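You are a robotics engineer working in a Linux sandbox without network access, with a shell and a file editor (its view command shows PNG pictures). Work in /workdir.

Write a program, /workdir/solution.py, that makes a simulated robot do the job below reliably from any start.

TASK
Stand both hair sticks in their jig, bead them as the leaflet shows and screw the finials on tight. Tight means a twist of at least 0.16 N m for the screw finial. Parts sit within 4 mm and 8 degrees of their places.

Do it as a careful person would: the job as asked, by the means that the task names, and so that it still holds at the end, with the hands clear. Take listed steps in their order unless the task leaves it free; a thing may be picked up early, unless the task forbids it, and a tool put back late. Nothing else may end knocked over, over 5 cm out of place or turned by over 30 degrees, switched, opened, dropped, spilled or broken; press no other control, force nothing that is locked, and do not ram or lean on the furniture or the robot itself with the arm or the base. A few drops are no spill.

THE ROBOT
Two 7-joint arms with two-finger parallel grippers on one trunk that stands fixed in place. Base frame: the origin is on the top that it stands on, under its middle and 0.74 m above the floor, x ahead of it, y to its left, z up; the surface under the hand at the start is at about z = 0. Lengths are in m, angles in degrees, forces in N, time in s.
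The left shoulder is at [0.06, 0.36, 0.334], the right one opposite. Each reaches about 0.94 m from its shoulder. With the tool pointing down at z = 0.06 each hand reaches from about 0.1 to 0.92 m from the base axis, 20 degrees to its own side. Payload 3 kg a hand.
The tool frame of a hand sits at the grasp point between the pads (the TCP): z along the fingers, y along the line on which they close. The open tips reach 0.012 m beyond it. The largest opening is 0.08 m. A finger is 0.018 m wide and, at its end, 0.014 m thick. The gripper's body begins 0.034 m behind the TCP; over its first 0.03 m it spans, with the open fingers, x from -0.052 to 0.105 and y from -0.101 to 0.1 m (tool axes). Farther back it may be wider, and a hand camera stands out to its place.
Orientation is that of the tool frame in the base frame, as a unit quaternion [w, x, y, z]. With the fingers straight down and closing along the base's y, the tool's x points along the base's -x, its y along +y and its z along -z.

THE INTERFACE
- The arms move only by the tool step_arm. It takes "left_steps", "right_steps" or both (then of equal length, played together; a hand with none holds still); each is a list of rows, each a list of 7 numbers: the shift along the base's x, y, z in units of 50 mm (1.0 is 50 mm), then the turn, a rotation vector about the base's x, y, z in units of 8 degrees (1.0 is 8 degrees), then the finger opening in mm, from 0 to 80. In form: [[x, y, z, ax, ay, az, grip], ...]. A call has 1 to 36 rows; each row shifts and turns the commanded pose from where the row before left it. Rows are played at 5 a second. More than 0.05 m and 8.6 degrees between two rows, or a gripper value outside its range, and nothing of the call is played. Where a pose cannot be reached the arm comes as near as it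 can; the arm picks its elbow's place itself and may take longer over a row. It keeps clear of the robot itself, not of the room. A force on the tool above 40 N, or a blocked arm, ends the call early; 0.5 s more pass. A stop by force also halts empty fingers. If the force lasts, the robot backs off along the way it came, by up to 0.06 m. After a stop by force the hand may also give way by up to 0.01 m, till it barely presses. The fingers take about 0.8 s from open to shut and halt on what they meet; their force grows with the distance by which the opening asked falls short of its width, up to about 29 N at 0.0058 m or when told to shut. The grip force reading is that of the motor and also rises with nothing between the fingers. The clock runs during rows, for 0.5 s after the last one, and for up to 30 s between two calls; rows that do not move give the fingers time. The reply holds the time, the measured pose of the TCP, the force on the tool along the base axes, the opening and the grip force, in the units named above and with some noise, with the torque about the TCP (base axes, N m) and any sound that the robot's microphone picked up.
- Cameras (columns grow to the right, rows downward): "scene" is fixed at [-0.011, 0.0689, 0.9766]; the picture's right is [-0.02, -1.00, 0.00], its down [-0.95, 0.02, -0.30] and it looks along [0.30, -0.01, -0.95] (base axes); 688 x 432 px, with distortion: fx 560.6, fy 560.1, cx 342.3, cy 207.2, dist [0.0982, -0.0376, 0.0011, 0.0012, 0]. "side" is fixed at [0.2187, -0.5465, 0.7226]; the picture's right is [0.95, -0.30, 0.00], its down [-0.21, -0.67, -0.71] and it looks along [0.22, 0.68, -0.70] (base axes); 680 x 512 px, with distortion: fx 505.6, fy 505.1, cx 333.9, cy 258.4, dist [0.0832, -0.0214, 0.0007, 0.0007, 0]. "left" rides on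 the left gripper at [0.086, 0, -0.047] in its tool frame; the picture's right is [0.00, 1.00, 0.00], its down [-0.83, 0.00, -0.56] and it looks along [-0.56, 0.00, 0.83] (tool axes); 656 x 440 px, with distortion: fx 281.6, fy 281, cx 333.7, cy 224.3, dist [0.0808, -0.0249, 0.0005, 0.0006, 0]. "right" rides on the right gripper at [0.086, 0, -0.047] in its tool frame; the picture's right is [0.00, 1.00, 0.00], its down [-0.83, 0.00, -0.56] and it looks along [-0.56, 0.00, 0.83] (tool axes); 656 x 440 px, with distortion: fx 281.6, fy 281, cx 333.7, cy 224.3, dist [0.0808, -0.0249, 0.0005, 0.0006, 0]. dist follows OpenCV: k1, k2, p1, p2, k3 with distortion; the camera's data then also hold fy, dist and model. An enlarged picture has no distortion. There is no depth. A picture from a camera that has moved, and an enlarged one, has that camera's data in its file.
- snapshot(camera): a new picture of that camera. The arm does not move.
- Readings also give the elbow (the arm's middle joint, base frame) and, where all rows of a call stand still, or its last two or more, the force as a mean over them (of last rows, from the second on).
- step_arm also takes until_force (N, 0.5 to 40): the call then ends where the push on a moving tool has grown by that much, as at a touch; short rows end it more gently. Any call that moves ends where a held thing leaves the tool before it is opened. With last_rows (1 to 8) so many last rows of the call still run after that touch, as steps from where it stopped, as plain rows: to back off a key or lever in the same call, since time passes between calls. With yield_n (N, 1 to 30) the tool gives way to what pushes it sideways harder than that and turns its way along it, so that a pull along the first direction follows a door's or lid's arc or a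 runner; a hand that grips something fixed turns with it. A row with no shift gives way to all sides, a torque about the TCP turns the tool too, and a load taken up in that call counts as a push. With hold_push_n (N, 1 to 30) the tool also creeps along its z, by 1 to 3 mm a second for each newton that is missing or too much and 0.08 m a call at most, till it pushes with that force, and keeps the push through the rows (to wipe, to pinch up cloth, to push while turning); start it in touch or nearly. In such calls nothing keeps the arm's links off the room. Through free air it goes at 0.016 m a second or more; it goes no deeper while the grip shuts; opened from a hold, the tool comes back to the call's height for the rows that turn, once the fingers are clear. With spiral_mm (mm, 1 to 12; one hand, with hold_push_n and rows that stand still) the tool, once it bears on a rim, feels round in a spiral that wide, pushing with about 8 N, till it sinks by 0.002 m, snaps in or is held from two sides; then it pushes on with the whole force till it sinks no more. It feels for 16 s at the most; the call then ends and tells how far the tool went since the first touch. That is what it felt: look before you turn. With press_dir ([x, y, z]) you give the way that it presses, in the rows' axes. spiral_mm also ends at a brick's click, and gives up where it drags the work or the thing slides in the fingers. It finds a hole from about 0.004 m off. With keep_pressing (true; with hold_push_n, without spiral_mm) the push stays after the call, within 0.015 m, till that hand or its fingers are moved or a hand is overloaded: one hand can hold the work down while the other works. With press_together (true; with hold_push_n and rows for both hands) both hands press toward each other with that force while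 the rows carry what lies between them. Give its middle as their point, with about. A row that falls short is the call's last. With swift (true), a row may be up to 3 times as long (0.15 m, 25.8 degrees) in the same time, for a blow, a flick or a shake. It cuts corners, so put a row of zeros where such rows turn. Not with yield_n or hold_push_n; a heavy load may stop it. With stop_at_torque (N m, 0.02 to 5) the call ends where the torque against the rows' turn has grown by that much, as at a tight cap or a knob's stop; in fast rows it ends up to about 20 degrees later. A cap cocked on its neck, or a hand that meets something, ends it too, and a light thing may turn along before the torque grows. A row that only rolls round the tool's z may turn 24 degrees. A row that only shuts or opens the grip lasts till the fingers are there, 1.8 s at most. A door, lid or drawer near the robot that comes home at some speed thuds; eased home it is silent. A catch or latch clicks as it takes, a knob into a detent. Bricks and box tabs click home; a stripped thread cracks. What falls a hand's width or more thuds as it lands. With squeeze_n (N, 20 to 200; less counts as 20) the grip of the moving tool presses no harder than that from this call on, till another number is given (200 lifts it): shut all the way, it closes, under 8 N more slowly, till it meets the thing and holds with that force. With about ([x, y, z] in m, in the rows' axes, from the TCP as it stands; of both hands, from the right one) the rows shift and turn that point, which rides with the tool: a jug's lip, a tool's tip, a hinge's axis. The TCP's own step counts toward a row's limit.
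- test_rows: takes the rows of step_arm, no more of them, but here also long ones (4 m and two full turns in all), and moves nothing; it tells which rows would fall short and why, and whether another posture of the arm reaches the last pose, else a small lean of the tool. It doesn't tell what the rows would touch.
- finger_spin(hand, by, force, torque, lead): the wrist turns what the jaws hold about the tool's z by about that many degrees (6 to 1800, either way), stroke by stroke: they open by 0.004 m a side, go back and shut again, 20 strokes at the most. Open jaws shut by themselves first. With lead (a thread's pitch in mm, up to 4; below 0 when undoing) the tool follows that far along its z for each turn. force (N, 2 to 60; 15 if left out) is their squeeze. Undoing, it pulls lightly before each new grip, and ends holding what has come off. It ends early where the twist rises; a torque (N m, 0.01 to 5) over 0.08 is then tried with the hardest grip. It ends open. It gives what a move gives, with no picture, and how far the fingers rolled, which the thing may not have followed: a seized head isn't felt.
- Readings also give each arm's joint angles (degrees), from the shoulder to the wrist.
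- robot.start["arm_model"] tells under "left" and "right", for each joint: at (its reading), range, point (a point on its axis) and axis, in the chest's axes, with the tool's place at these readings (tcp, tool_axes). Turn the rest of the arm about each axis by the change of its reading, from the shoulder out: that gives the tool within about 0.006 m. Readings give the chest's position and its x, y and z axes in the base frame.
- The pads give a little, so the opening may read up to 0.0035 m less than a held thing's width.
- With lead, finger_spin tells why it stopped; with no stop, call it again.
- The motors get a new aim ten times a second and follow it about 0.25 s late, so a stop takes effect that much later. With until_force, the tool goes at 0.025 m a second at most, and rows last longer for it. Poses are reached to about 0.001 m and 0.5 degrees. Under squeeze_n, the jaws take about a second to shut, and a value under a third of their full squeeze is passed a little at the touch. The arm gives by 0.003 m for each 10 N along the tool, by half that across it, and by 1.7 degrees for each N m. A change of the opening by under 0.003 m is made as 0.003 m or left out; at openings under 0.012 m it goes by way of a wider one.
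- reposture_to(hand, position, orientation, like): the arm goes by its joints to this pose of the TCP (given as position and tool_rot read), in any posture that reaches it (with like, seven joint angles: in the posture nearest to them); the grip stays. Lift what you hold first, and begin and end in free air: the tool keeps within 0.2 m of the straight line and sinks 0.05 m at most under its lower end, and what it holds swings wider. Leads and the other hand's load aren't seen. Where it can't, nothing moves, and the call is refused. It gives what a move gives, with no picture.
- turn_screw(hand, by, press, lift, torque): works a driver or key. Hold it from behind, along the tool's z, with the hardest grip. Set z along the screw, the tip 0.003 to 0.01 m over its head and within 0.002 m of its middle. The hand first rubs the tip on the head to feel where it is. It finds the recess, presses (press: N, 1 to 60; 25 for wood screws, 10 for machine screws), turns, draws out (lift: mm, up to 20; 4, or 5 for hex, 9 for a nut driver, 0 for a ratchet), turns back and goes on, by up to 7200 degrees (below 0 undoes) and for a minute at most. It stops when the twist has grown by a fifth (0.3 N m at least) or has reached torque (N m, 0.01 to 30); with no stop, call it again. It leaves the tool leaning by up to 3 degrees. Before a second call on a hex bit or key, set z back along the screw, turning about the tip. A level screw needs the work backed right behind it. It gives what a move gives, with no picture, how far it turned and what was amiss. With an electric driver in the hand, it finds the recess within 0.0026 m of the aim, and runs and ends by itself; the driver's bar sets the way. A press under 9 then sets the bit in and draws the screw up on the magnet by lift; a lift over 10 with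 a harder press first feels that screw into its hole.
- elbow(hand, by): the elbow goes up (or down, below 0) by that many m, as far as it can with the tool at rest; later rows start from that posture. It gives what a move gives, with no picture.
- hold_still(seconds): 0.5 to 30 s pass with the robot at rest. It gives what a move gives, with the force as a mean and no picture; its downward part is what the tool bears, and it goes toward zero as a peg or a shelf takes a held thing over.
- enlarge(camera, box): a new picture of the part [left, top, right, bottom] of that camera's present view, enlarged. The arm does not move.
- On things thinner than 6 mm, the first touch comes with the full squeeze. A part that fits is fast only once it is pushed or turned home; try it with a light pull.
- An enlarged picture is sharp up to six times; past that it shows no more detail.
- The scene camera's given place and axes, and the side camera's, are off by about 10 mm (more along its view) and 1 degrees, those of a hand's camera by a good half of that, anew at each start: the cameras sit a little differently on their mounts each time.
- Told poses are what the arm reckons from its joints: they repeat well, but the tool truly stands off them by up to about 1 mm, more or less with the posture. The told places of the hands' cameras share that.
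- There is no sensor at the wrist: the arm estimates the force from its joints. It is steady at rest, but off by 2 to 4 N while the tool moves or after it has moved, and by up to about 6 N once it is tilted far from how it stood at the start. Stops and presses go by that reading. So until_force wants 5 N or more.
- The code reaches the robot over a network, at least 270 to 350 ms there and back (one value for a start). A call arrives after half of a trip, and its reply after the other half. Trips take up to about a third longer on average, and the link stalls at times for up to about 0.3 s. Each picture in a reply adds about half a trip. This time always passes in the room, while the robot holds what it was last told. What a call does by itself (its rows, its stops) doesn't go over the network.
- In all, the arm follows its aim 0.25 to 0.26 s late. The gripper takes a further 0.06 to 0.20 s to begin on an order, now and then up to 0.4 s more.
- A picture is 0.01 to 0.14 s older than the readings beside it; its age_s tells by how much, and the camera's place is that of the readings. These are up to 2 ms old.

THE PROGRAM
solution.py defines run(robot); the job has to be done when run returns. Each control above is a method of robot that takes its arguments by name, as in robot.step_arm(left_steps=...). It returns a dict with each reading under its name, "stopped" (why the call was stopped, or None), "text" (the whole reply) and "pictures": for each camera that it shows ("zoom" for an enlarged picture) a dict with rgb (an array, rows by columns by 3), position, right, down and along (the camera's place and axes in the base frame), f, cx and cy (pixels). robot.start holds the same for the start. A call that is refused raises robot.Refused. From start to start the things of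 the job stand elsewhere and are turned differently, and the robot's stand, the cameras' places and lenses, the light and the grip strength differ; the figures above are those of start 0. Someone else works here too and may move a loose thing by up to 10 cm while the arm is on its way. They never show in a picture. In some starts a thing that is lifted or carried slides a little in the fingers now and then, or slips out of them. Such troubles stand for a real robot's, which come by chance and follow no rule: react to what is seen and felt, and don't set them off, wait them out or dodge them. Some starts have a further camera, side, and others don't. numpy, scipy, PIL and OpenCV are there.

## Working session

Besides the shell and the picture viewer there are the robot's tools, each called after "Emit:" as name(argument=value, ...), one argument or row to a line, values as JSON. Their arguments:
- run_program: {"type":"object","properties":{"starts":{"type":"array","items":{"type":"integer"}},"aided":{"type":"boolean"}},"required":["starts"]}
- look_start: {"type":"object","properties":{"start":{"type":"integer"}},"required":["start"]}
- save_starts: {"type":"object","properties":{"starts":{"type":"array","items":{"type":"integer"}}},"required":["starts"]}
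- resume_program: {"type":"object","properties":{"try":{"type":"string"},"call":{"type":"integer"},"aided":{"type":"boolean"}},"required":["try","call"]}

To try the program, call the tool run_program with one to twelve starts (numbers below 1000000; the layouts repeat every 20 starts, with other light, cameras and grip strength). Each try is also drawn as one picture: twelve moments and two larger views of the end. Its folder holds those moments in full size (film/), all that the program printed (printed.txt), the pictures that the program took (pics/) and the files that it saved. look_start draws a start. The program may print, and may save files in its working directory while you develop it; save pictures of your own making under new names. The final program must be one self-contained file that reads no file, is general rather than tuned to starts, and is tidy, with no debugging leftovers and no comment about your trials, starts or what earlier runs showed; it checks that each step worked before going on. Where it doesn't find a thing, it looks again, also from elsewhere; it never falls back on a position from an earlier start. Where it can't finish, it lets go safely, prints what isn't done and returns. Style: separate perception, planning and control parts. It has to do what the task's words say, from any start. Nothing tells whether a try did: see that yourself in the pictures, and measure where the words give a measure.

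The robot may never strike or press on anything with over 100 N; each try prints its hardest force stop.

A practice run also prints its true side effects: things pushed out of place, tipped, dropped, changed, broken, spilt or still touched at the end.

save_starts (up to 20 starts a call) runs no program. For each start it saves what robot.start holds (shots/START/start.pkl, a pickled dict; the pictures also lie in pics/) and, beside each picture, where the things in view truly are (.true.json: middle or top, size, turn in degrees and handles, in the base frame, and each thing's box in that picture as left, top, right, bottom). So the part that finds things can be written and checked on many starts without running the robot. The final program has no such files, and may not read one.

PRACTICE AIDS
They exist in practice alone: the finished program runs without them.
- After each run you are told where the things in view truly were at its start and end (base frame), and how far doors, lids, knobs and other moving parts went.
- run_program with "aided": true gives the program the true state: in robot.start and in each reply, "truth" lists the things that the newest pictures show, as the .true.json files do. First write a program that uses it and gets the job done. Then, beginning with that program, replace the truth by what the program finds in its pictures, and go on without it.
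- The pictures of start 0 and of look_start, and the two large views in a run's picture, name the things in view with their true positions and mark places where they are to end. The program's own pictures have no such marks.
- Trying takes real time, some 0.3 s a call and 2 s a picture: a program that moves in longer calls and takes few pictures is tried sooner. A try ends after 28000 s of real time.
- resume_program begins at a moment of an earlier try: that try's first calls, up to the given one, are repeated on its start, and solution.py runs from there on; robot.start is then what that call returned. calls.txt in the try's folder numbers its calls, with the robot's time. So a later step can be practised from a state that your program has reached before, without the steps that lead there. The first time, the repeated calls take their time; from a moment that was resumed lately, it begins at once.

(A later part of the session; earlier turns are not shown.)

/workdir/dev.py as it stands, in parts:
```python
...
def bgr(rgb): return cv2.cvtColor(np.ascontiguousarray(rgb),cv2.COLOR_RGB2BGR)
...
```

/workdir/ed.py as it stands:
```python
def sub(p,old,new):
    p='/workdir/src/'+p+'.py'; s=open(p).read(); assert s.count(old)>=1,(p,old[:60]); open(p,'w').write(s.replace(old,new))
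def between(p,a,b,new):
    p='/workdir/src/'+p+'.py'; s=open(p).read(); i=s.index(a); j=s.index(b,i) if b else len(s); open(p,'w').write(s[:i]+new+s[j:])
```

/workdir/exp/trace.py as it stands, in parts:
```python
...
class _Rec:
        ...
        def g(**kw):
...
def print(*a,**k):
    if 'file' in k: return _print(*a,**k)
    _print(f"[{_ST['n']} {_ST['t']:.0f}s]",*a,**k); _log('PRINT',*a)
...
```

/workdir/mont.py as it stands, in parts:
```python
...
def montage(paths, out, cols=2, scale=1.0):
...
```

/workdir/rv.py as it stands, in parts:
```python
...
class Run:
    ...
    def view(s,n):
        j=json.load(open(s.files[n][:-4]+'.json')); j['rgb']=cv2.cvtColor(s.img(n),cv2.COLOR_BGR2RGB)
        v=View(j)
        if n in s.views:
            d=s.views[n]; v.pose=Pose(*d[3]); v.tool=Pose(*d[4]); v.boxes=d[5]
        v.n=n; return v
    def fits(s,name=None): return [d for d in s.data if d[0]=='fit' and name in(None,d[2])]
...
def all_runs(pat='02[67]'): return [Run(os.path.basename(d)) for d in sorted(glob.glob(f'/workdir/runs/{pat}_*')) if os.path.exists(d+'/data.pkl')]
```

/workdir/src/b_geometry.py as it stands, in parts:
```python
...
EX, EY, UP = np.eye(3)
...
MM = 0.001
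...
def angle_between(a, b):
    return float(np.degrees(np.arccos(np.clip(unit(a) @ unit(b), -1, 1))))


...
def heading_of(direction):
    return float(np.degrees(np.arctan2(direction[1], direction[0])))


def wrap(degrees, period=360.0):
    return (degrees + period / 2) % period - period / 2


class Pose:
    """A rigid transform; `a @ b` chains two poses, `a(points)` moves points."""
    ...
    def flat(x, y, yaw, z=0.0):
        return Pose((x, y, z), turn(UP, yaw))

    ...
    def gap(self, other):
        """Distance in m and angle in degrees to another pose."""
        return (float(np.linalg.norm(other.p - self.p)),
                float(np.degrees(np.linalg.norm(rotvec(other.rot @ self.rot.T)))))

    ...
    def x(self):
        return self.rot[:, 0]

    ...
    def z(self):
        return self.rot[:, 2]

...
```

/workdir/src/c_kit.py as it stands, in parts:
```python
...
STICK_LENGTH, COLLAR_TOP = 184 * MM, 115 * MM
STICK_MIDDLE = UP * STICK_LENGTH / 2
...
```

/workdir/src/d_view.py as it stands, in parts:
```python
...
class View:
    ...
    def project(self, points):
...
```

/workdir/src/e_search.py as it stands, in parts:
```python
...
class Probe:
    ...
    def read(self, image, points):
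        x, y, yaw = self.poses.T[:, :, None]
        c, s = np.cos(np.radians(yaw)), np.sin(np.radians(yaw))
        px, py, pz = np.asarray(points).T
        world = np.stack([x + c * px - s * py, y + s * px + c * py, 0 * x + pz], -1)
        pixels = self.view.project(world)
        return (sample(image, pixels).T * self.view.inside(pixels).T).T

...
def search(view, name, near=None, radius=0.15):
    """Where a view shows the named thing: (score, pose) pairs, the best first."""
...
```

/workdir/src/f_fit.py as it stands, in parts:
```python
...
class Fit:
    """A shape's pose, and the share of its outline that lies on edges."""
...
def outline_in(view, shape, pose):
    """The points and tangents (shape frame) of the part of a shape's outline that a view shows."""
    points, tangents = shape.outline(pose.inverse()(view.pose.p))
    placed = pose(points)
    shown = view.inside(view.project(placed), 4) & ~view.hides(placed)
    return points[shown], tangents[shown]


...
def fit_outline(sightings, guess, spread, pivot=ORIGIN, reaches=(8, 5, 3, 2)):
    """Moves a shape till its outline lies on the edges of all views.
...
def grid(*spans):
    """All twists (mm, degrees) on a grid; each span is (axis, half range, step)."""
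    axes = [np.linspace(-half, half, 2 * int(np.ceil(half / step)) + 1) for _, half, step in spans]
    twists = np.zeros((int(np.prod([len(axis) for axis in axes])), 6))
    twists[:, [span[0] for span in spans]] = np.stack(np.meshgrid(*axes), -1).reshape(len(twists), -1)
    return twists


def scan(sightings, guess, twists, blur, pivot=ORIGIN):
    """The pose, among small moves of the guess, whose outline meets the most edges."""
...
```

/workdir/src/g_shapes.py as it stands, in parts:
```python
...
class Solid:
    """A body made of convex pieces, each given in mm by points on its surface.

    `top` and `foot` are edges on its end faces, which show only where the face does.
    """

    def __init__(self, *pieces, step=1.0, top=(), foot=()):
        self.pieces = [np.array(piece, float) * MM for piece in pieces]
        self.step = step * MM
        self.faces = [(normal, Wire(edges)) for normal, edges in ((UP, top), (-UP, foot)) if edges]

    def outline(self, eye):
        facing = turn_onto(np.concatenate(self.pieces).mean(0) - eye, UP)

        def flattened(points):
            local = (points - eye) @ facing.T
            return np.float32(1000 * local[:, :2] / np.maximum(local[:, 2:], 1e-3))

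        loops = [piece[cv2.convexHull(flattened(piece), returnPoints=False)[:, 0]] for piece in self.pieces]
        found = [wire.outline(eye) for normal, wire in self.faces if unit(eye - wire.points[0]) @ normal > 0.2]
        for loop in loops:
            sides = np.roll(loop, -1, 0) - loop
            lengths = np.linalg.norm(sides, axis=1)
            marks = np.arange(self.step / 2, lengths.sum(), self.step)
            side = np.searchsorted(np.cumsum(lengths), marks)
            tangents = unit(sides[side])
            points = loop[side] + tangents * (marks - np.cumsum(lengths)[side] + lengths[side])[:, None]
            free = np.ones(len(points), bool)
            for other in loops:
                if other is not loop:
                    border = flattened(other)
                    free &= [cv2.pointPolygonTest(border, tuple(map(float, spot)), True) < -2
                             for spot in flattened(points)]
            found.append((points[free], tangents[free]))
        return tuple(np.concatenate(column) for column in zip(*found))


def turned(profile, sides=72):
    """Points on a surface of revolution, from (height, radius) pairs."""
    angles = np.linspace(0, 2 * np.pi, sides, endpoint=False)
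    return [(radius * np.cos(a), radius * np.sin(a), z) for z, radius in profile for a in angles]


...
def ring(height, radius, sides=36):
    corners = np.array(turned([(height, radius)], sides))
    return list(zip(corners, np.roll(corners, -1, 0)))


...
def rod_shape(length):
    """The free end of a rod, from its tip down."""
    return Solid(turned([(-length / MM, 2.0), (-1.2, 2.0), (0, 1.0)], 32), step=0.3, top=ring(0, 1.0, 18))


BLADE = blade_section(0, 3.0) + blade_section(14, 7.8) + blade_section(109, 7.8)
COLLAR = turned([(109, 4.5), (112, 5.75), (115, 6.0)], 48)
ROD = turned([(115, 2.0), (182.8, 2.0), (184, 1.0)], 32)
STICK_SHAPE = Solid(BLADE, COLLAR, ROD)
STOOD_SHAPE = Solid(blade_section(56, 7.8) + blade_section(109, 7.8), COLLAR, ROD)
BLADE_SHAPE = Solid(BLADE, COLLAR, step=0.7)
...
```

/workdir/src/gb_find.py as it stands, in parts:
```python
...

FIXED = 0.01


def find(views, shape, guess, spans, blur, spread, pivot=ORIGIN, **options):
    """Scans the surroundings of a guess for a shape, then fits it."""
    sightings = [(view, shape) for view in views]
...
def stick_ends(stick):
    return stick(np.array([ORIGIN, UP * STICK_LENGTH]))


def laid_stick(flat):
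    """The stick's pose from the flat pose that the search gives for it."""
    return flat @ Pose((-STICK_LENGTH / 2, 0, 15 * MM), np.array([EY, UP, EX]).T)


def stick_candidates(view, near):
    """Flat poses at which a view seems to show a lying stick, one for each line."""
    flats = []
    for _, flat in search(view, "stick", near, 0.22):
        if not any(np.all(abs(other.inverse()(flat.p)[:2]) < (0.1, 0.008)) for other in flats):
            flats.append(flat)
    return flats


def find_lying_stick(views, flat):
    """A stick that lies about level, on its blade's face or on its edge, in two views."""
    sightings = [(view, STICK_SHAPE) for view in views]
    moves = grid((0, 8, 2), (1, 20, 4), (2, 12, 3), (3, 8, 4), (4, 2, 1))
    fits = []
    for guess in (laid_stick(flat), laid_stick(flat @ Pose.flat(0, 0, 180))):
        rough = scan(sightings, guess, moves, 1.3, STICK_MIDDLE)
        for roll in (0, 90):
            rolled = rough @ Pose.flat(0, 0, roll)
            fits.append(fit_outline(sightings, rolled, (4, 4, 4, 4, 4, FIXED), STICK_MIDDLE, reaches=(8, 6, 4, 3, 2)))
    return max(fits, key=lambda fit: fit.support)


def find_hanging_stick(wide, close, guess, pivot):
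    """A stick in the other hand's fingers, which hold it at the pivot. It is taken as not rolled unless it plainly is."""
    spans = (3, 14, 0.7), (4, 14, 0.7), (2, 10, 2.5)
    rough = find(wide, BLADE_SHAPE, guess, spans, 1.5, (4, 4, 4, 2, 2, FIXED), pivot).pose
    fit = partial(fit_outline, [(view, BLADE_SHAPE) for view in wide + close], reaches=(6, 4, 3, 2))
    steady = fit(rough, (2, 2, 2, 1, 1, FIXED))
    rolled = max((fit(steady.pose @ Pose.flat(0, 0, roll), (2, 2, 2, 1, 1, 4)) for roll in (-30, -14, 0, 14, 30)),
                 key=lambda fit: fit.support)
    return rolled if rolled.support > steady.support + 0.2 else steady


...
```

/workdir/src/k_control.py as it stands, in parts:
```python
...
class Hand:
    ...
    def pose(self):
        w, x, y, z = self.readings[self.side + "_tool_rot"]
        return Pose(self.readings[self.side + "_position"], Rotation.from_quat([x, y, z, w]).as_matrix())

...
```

```bash
cd /workdir && cat > tmp/roll.py <<'E'
exec(open('rv.py').read())
for r in all_runs('027')+all_runs('026')[:4]:
    for k,f in enumerate(r.fits('find_hanging_stick')):
        if k>3: break
        views=[r.view(n) for n in f[3]]
        fit = partial(fit_outline, [(view, BLADE_SHAPE) for view in views], reaches=(6, 4, 3, 2))
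        base=Pose(*f[6]); g=Pose(*f[5][0]); base=base@Pose.flat(0,0,wrap(g.yaw-base.yaw,180))
        s=[fit(base@Pose.flat(0,0,roll),(2,2,2,1,1,FIXED)).support for roll in range(-90,90,15)]
        print(r.dir[-11:],f[1],'sight %4.0f'%wrap(heading_of(views[0].pose.z+views[1].pose.z)-base.yaw,180),' '.join(('[%2.0f]' if i==6 else '%2.0f')%(100*v) for i,v in enumerate(s)))
E
time python3 - < tmp/roll.py
```

```text
027_start80 60 sight  -19 42 44 57 61 49 55 [84] 39 40 43 57 40
027_start80 94 sight  -19 47 55 69 51 40 75 [77] 50 37 49 64 49
027_start83 61 sight  -21 55 63 56 34 44 66 [85] 74 61 66 54 66
027_start83 95 sight  -21 51 55 71 59 41 72 [79] 50 56 55 69 53
027_start86 62 sight   -1 36 39 40 40 64 62 [96] 62 48 36 34 44
027_start86 98 sight    0 46 41 39 39 46 72 [82] 61 51 39 37 39
027_start87 80 sight   20 40 41 55 44 46 45 [62] 77 30 39 63 41
027_start87 116 sight  -20 50 54 62 35 50 62 [83] 67 57 52 62 63
027_start88 60 sight   40 53 62 61 50 50 65 [78] 73 52 58 31 43
027_start88 92 sight  -41 57 38 58 63 53 72 [79] 65 62 67 63 64
027_start91 61 sight  -20 43 42 61 48 49 72 [80] 49 40 41 56 40
027_start91 94 sight   20 42 44 58 53 43 43 [73] 71 27 39 63 47
027_start92 60 sight   19 40 40 57 37 36 43 [87] 80 37 48 65 42
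027_start92 94 sight   -1 23 21 23 32 32 58 [76] 56 30 29 23 23
027_start94 60 sight  -20 39 37 61 58 39 78 [80] 39 36 38 56 38
027_start94 94 sight  -20 46 56 63 47 55 55 [83] 62 42 51 63 47
027_start95 62 sight   20 33 34 36 27 27 41 [48] 73 44 53 33 34
027_start95 95 sight  -40 93 92 51 38 64 83 [68] 84 88 90 77 79
027_start95 106 sight  -40 94 92 49 41 62 84 [68] 84 89 91 74 76
027_start95 115 sight  -40 69 73 68 37 47 72 [79] 69 72 84 85 69
027_start98 61 sight   -1 49 47 46 46 50 55 [73] 62 49 45 46 48
027_start98 93 sight    0 48 36 36 39 48 60 [94] 62 56 35 41 45
027_start99 63 sight   20 44 39 54 37 42 54 [94] 66 50 61 56 41
027_start99 96 sight  -40 54 37 60 61 46 69 [78] 67 62 66 66 65
026_start61 61 sight  -20 67 67 62 46 50 55 [88] 83 66 67 57 66
026_start61 92 sight    1 47 44 39 41 47 57 [93] 56 49 45 42 46
026_start62 59 sight   20 47 43 60 44 38 41 [84] 75 39 50 66 43
026_start62 90 sight   19 45 44 58 51 37 57 [95] 73 39 47 66 45
026_start64 61 sight  -19 50 47 63 37 57 63 [88] 62 50 47 59 49
026_start64 94 sight  -20 53 57 70 55 42 81 [87] 53 53 57 68 53
026_start65 82 sight   -1 48 48 37 39 51 60 [90] 67 52 48 32 37
026_start65 136 sight  -19 48 47 64 49 45 59 [71] 47 46 44 51 49
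real	0m18.935s
user	0m18.635s
sys	0m0.152s
```

```bash
cd /workdir && cat src/i_planner.py | sed -n 1,160p; grep -h "find_lying_stick" runs/02[4-7]*/trace.txt | awk '{print}' | sed 's/.*sup/sup/' | awk '$2>0.6' | cut -c1-90 | awk '{z=$6; sub(/\)/,"",z); if (z<18) print}' | head -30
```

```text
BARRED = 100.0
HEADINGS = range(0, 360, 30)


def tool_pose(place, heading, tilt):
    """A tool that points down, leaning by `tilt` so that its fingers point toward `heading`.

    Its camera is on the side opposite the heading: below the palm at a positive tilt and above
    it at a negative one. The fingers close level and across the heading.
    """
    return Pose(place, turn(UP, heading) @ turn(EY, -tilt) @ np.diag([-1.0, 1.0, -1.0]))


def finger_balls(opening):
    reach = opening * MM / 2
    return np.array([(0, side * (reach + out), z, 0.012) for side in (-1, 1)
                     for out, z in ((0.006, 0.001), (0.015, -0.022))])


@dataclass
class Choice:
    """An arm's posture at the start of a stretch of work, and what speaks against it."""
    cost: float
    joints: np.ndarray


class Planner:
    """Picks postures and joint paths that keep off the room, the other arm and the joint limits."""

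    RESTING = np.array([0.0, -40.0, 0.0, 115.0, 0.0, 105.0, 0.0])
    ALOOF = 0.018  # the robot does not come nearer to itself

    def __init__(self, start):
        chest = Pose(start["chest position"], orthonormal(start["chest axes"]))
        self.arms = {side: ArmModel(start["arm_model"][side], chest) for side in SIDES}
        self.room = Room()
        self.random = np.random.default_rng(0)
        self.shunned = {side: [] for side in SIDES}

    def other_balls(self, side, other_joints):
        """The balls of the other arm, in one posture or in several."""
        centres, radii, _ = self.arms[OTHER[side]].balls(other_joints, finger_balls(60))
        return centres.reshape(-1, 3), np.tile(radii, len(centres))

    def sees(self, side, tool, points, other_joints):
        """Whether a hand's camera has a free line of sight to all the points."""
        eye = (tool @ TOLD_MOUNT).p
        lines = np.concatenate([np.linspace(point + 0.06 * unit(eye - point), eye, 30) for point in points])
        others, radii = self.other_balls(side, other_joints)
        return self.room.distance(lines).min() > 0 and (cdist(lines, others) - radii).min() > 0

    def clearance(self, side, joints, other_joints, load=NO_LOAD):
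        """For each posture: how far the arm is from the room's things and from the rest of the robot."""
        centres, radii, link = self.arms[side].balls(joints, load)
        moving, root, tip = link >= 2, link <= 1, link >= 4
        tip[np.flatnonzero(tip)[:3]] = False
        own = np.linalg.norm(centres[:, tip, None] - centres[:, None, root], axis=-1) - radii[tip, None] - radii[root]
        others, other_radii = self.other_balls(side, other_joints)
        apart = cdist(centres[:, moving].reshape(-1, 3), others).reshape(len(centres), -1, len(others))
        robot = np.minimum(own.min((1, 2)), (apart - radii[moving, None] - other_radii).min((1, 2)))
        return np.minimum((self.room.distance(centres[:, moving]) - radii[moving]).min(1), robot - self.ALOOF)

    def strain(self, side, joints, other_joints):
        """What speaks against each posture: nearness to limits, to full stretch and to things."""
        arm = self.arms[side]
        margins = np.minimum(joints - arm.low, arm.high - joints)
        margins[:, 3] = np.minimum(margins[:, 3], joints[:, 3] - 30)
        gaps = self.clearance(side, joints, other_joints)
        strain = (np.clip(1 - margins / 28, 0, None) ** 2).sum(1) * 2 + 3 * np.clip(1 - gaps / 0.03, 0, None) ** 2
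        return strain + BARRED * ((margins.min(1) < 2) | (gaps < 2 * MM))

    def oddness(self, side, joints):
        """What speaks against twisted postures, a wrist bent over and postures that gave trouble."""
        twisted = 0.5 * (joints[:, 2] / 90) ** 2 + 0.25 * (joints[:, 4] / 90) ** 2
        shunned = sum(3.0 * (abs(joints - posture).max(1) < 25) for posture in self.shunned[side])
        return twisted + 4 * np.clip((20 - joints[:, 5]) / 20, 0, 1) + shunned

    def rate(self, side, options, joints, other_joints, seeds=14):
        """For each of several equally long lists of poses: the best way for an arm to follow it."""
        arm = self.arms[side]
        places = np.array([[pose.p for pose in option] for option in options])
        rots = np.array([[pose.rot for pose in option] for option in options])
        best = [Choice(BARRED * 9, self.RESTING) for _ in options]
        index = np.repeat(np.arange(len(options)), seeds)
        tried = self.random.normal(self.RESTING, (60, 35, 55, 25, 55, 35, 90), (len(index), 7))
        tried[::seeds] = joints
        for spread in (30, 15, 0):
            first, good = arm.solve(places[index, 0], rots[index, 0], np.clip(tried, arm.low, arm.high), keep=4)
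            index, first = index[good], arm.untwisted(first[good])
            if not len(index):
                break
            later, strain = first, self.strain(side, first, other_joints)
            for k in range(1, places.shape[1]):
                later, good = arm.solve(places[index, k], rots[index, k], later, rounds=12, keep=2.5)
                strain = np.maximum(strain, self.strain(side, later, other_joints) + BARRED * ~good)
            travel = abs(first - joints) @ (1, 1, 1, 1, 1, 1, 0.4) / 900
            for k, cost, posture in zip(index, strain + travel + self.oddness(side, first), first):
                if cost < best[k].cost:
                    best[k] = Choice(float(cost), posture)
            index = np.repeat(np.unique(index), seeds)
            tried = np.array([best[k].joints for k in index]) + self.random.normal(0, spread, (len(index), 7))
        return best

    def path(self, side, start, goal, other_joints, load, direct=True):
        """Postures to pass on straight joint moves from start to goal, or None."""
        arm = self.arms[side]
        gaps = partial(self.clearance, side, other_joints=other_joints, load=load)
        ends = gaps(np.array([start, goal])) - 3 * MM

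        def free(a, b, room=0.025):
            postures = np.linspace(a, b, int(abs(b - a).max() / 3) + 2)
            away = abs(postures[:, None] - [start, goal]).max(-1)
            return np.all(gaps(postures) >= np.minimum(room, (ends + away * MM / 3).min(1)))

        if direct and free(start, goal):
            return [goal]
        for spread, count in ((12, 1), (25, 1), (20, 2), (40, 2)):
            shares = np.arange(1, count + 1)[:, None] / (count + 1)
            vias = start + shares * (goal - start) + self.random.normal(0, spread, (300, count, 7))
            vias += self.random.uniform(0, 0.8, (300, 1, 1)) * (self.RESTING - vias) * (0, 1, 1, 1, 1, 1, 0)
            vias = np.clip(vias, arm.low + 4, arm.high - 4)
            roomy = gaps(vias.reshape(-1, 7)).reshape(-1, count).min(1) > 0.03
            routes = [np.r_[[start], via, [goal]] for via in vias[roomy]]
            routes.sort(key=lambda route: np.linalg.norm(np.diff(route, axis=0), axis=1).sum())
            for route in routes[:60]:
                if all(map(free, route, route[1:])):
                    return list(route[1:])
        return self.explore(arm, start, goal, partial(free, room=0.015))

    def explore(self, arm, start, goal, free):
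        """A winding path, from two trees of free moves that grow toward each other, or None."""
        trees = [[start]], [[goal]]
        for k in range(3000):
            aim = self.random.normal((start + goal + self.RESTING) / 3, 50)
            aim, branches = np.clip(aim, arm.low + 4, arm.high - 4), []
            for tree, stride in zip(trees[::1 - k % 2 * 2], (self.random.uniform(5, 40), 360)):
                branch = tree[np.argmin(cdist([aim], [branch[-1] for branch in tree]))]
                aim = branch[-1] + (aim - branch[-1]) * min(1, stride / (np.linalg.norm(aim - branch[-1]) + 1e-9))
                if not free(branch[-1], aim):
                    break
                tree.append(branch + [aim])
                branches.append(tree[-1])
            else:
                out, back = branches[::1 - k % 2 * 2]
                return shortened(out + back[-2::-1], free)[1:]
        return None


def shortened(route, free):
    """A route without the postures that it can do without."""
    if len(route) < 3:
        return route
    ahead = next((k for k in range(len(route) - 1, 1, -1) if free(route[0], route[k])), 1)
    return [route[0]] + shortened(route[ahead:], free)
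```

```bash
cd /workdir && grep  "find_lying_stick" runs/0[12]*/trace.txt | python3 -c "
import sys,re
for l in sys.stdin:
    m=re.search(r'runs/(\S+)/trace.txt:\[ *(\d+).*sup (\S+) p \((.*?)\) z \[(.*?)\] yaw (\S+)',l)
    if not m: continue
    p=[float(v) for v in m[4].split()]; z=[float(v) for v in m[5].split()]
    roll=abs((float(m[6])-__import__('math').degrees(__import__('math').atan2(z[1],z[0]))+90)%180-90)
    if float(m[3])>0.55 and (abs(p[2]+92*z[2]-24.7)>1.5 or roll<45 or float(m[3])<0.75): print(m[1],m[2],m[3],'mid z %.1f'%(p[2]+92*z[2]),'slope',z[2],'edge' if roll<45 else 'flat')
"; cat ed.py
```

```text
016_start5 40 0.61 mid z 24.4 slope -0.032 flat
016_start5 73 0.88 mid z 6.7 slope 0.038 flat
016_start5 73 0.63 mid z -4.7 slope -0.245 edge
016_start5 123 0.69 mid z 26.3 slope 0.003 flat
016_start5 151 0.80 mid z 9.0 slope -0.029 edge
016_start5 194 0.77 mid z 11.6 slope -0.106 edge
016_start5 225 0.59 mid z 5.5 slope 0.017 edge
016_start5 225 0.66 mid z 4.8 slope 0.004 edge
016_start5 266 0.56 mid z 3.9 slope -0.031 flat
016_start5 266 0.68 mid z 14.4 slope -0.079 edge
016_start5 308 0.62 mid z 13.6 slope -0.068 edge
016_start5 308 0.58 mid z -0.4 slope 0.027 flat
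017_start20 103 0.69 mid z 6.3 slope 0.04 edge
017_start20 115 0.68 mid z 5.5 slope 0.037 edge
017_start20 162 0.75 mid z 2.8 slope 0.037 flat
017_start21 38 0.73 mid z 25.1 slope -0.001 flat
017_start23 38 0.82 mid z 22.2 slope 0.003 flat
017_start23 38 0.93 mid z 22.9 slope -0.003 flat
017_start25 39 0.84 mid z 26.6 slope -0.004 flat
017_start25 64 0.95 mid z 7.1 slope 0.042 flat
017_start25 126 0.95 mid z 5.3 slope 0.026 flat
017_start26 43 0.86 mid z 26.3 slope 0.005 flat
017_start30 103 0.82 mid z 6.5 slope 0.039 flat
017_start33 39 0.86 mid z 26.6 slope -0.009 flat
018_start2 156 0.72 mid z 24.8 slope -0.003 flat
018_start2 176 0.98 mid z 5.4 slope -0.038 flat
018_start4 176 0.91 mid z 22.0 slope 0.016 flat
018_start4 176 0.80 mid z 22.6 slope 0.002 flat
018_start4 200 0.78 mid z 12.9 slope -0.157 flat
018_start4 200 0.79 mid z 5.4 slope 0.041 flat
020_start41 38 0.83 mid z 26.7 slope -0.004 flat
020_start41 38 0.76 mid z 26.6 slope 0.004 flat
020_start52 43 0.88 mid z 21.3 slope -0.065 flat
026_start64 39 0.71 mid z 24.5 slope -0.003 flat
026_start65 62 0.80 mid z 5.2 slope 0.024 flat
026_start65 117 0.79 mid z 5.2 slope 0.03 flat
026_start72 39 0.86 mid z 26.3 slope -0.003 flat
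026_start73 86 0.68 mid z 2.9 slope 0.003 edge
026_start73 138 0.75 mid z 5.5 slope 0.022 edge
026_start73 186 0.75 mid z 5.0 slope 0.02 edge
026_start76 145 0.84 mid z 7.6 slope 0.011 edge
026_start76 167 0.78 mid z 8.7 slope 0.036 edge
026_start76 188 0.82 mid z 6.1 slope 0.023 flat
027_start87 38 0.74 mid z 7.7 slope -0.158 flat
027_start87 38 0.79 mid z 7.2 slope -0.197 edge
027_start91 39 0.92 mid z 23.1 slope 0.039 flat
027_start95 42 0.77 mid z 25.7 slope -0.013 edge
027_start95 192 0.84 mid z 10.7 slope 0.029 edge
027_start95 305 0.86 mid z 6.7 slope 0.037 flat
027_start99 38 0.71 mid z 22.4 slope 0.02 flat
def sub(p,old,new):
    p='/workdir/src/'+p+'.py'; s=open(p).read(); assert s.count(old)>=1,(p,old[:60]); open(p,'w').write(s.replace(old,new))
def between(p,a,b,new):
    p='/workdir/src/'+p+'.py'; s=open(p).read(); i=s.index(a); j=s.index(b,i) if b else len(s); open(p,'w').write(s[:i]+new+s[j:])
```

```bash
cd /workdir && python3 - <<'E'
exec(open('ed.py').read())
# shapes: an outline may leave out what lies under a height
sub('g_shapes','''    `top` and `foot` are edges on its end faces, which show only where the face does.
    """

    def __init__(self, *pieces, step=1.0, top=(), foot=()):
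        self.pieces = [np.array(piece, float) * MM for piece in pieces]
        self.step = step * MM
''','''    `top` and `foot` are edges on its end faces, which show only where the face does. Nothing shows
    under the height `lowest`.
    """

    def __init__(self, *pieces, step=1.0, top=(), foot=(), lowest=-np.inf):
        self.pieces = [np.array(piece, float) * MM for piece in pieces]
        self.step, self.lowest = step * MM, lowest * MM
''')
sub('g_shapes','free = np.ones(len(points), bool)','free = points[:, 2] > self.lowest')
sub('g_shapes','''    return Solid(turned([(-length / MM, 2.0), (-1.2, 2.0), (0, 1.0)], 32), step=0.3, top=ring(0, 1.0, 18))''',
'''    profile = (-length / MM - 5, 2.0), (-1.2, 2.0), (0, 1.0)
    return Solid(turned(profile, 32), step=0.3, top=ring(0, 1.0, 18), lowest=-length / MM)''')
sub('g_shapes','STOOD_SHAPE =','EDGEWISE_SHAPE = Solid(np.array(BLADE)[:, [1, 0, 2]], COLLAR, ROD)\nSTOOD_SHAPE =')
between('gb_find','def laid_stick(flat):','def stick_candidates','''def laid_stick(flat, height=15 * MM):
    """The stick's pose from the flat pose that the search gives for it."""
    return flat @ Pose((-STICK_LENGTH / 2, 0, height), np.array([EY, UP, EX]).T)


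''')
between('gb_find','def find_lying_stick','def find_hanging_stick','''def find_lying_stick(views, flat):
    """A stick on the rails, on the table or, if it plainly is, anyhow propped; on its blade's face or on its edge."""
    best, most = None, -1.0
    for end, (height, play, slope, doubt) in itertools.product((0, 180), STICK_LIES):
        moves = grid((0, 10, 2), (1, play, 4), (2, 12, 3), (3, slope, 4), (4, 2, 1))
        guess = laid_stick(flat @ Pose.flat(0, 0, end), height * MM)
        rough = scan([(view, STICK_SHAPE) for view in views], guess, moves, 1.3, STICK_MIDDLE)
        for roll, shape in ((0, STICK_SHAPE), (90, EDGEWISE_SHAPE)):
            spread = 4, play / 4 + 1, 4, slope / 2 + 0.1, 4, FIXED
            fit = fit_outline([(view, shape) for view in views], rough, spread, STICK_MIDDLE, reaches=(8, 6, 4, 3, 2))
            if fit.support - doubt - roll / 2000 > most:
                best, most = Fit(fit.pose @ Pose.flat(0, 0, roll), fit.support), fit.support - doubt - roll / 2000
    return best


''')
sub('gb_find','FIXED = 0.01\n','''FIXED = 0.01

# How a stick may lie: the height of its middle and the play in that (mm), its slope, and what speaks against it.
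STICK_LIES = (24.7, 0, 0, 0.0), (5.5, 0, 1.5, 0.0), (20, 20, 12, 0.06)
''')
E
cat > tmp/lie.py <<'E'
exec(open('rv.py').read())
import time
for r in all_runs('02[67]')+all_runs('020'):
    for f in r.fits('find_lying_stick'):
        if f[7]<0.55: continue
        views=[r.view(n) for n in f[3]]; t=time.time()
        g=find_lying_stick(views,Pose(*f[5][0]))
        def d(p): return 'z %.1f slope %.3f %s'%(p(STICK_MIDDLE)[2]*1000,p.z[2],'edge' if abs(p.x[2])>0.7 else 'flat')
        old=Pose(*f[6])
        base=angle_between((views[0].pose.p-views[1].pose.p),g.pose.z); base=min(base,180-base)
        if g.support<0.8 or d(old)[-4:]!=d(g.pose)[-4:] or old.gap(g.pose)[0]>0.003 or abs(g.pose(STICK_MIDDLE)[2]-0.0247)>0.002: print(r.dir[-11:],f[1],'old %.2f'%f[7],d(old),'| new %.2f'%g.support,d(g.pose),'base %.0f'%base,'%.1fs'%(time.time()-t))
E
time python3 - < tmp/lie.py
```

```text
026_start64 39 old 0.77 z 25.8 slope -0.016 flat | new 0.77 z 25.1 slope -0.001 flat base 10 2.8s
026_start64 39 old 0.71 z 24.6 slope -0.003 flat | new 0.70 z 24.7 slope -0.000 flat base 10 2.8s
026_start65 38 old 0.81 z 25.7 slope -0.004 flat | new 0.80 z 25.7 slope -0.000 flat base 32 2.8s
026_start65 38 old 0.79 z 25.6 slope 0.002 flat | new 0.80 z 25.5 slope 0.000 flat base 32 2.8s
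026_start65 62 old 0.80 z 5.3 slope 0.024 flat | new 0.80 z 5.3 slope 0.024 flat base 75 2.8s
026_start65 117 old 0.79 z 5.2 slope 0.030 flat | new 0.87 z 4.9 slope 0.027 flat base 75 2.7s
026_start70 39 old 0.77 z 24.5 slope -0.006 flat | new 0.77 z 24.6 slope -0.001 flat base 47 2.9s
026_start73 86 old 0.68 z 2.9 slope 0.003 edge | new 0.68 z 2.9 slope 0.001 edge base 36 2.8s
026_start73 86 old 0.79 z 25.5 slope 0.003 flat | new 0.79 z 25.5 slope 0.001 flat base 25 2.8s
026_start73 138 old 0.75 z 5.6 slope 0.022 edge | new 0.77 z 5.3 slope 0.018 edge base 36 2.7s
026_start73 186 old 0.75 z 5.1 slope 0.020 edge | new 0.75 z 5.0 slope 0.021 edge base 36 2.6s
026_start76 94 old 0.80 z 25.3 slope -0.003 flat | new 0.79 z 25.2 slope -0.000 flat base 48 2.8s
026_start76 145 old 0.84 z 7.6 slope 0.011 edge | new 0.84 z 7.3 slope 0.015 edge base 73 2.8s
026_start76 167 old 0.78 z 8.7 slope 0.036 edge | new 0.75 z 7.1 slope 0.022 edge base 74 2.6s
026_start76 188 old 0.82 z 6.1 slope 0.023 flat | new 0.82 z 6.1 slope 0.023 flat base 60 2.7s
027_start80 39 old 0.77 z 25.5 slope -0.003 flat | new 0.77 z 25.5 slope -0.000 flat base 44 2.9s
027_start87 38 old 0.79 z 7.2 slope -0.197 edge | new 0.83 z 23.9 slope 0.000 flat base 1 2.8s
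027_start87 59 old 0.80 z 25.4 slope -0.002 flat | new 0.78 z 25.3 slope -0.000 flat base 62 2.8s
027_start87 59 old 0.83 z 26.1 slope -0.009 flat | new 0.79 z 26.2 slope -0.001 flat base 61 2.8s
027_start91 39 old 0.92 z 23.1 slope 0.039 flat | new 0.92 z 24.5 slope 0.001 flat base 2 2.9s
027_start95 42 old 0.79 z 24.4 slope -0.005 flat | new 0.78 z 24.5 slope -0.001 flat base 54 2.9s
027_start95 42 old 0.77 z 25.7 slope -0.013 edge | new 0.77 z 25.6 slope -0.000 edge base 54 2.9s
027_start95 192 old 0.84 z 10.7 slope 0.029 edge | new 0.83 z 9.8 slope 0.043 flat base 36 2.9s
027_start95 305 old 0.86 z 6.7 slope 0.037 flat | new 0.84 z 6.5 slope 0.030 flat base 66 2.9s
027_start99 38 old 0.71 z 22.5 slope 0.020 flat | new 0.73 z 24.2 slope 0.000 flat base 1 2.9s
020_start41 38 old 0.76 z 26.6 slope 0.004 flat | new 0.77 z 26.4 slope 0.000 flat base 31 2.9s
020_start52 43 old 0.88 z 21.3 slope -0.065 flat | new 0.89 z 21.3 slope -0.065 flat base 9 2.8s
real	3m14.053s
user	3m10.430s
sys	0m7.751s
```

```bash
cd /workdir && cat > tmp/lie2.py <<'E'
exec(open('rv.py').read())
ims=[]
for rn,n,k in (('027_start95',42,1),('026_start73',138,0),('026_start76',145,0)):
    r=Run(rn); f=[f for f in r.fits('find_lying_stick') if f[1]==n][k]
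    views=[r.view(n) for n in f[3]]; g=find_lying_stick(views,Pose(*f[5][0]))
    for v in views:
        im=cv2.resize(bgr(v.rgb),None,fx=2,fy=2,interpolation=cv2.INTER_CUBIC)
        pts=v.project(g.pose(outline_in(v,STICK_SHAPE,g.pose)[0]))*2+0.5
        for p in pts[::2]: cv2.circle(im,(int(round(p[0])),int(round(p[1]))),0,(0,255,0),-1)
        c=pts.mean(0); a=heading_of(np.r_[np.diff(v.project(stick_ends(g.pose)),axis=0)[0],0])
        M=cv2.getRotationMatrix2D(tuple(map(float,c)),a,1.0); M[:,2]+=np.array([600,80])-c
        ims.append(cv2.warpAffine(im,M,(1200,160)))
montage(ims,'/workdir/tmp/m.png',1,1.0)
E
python3 - < tmp/lie2.py
```

```text
(no output)
```

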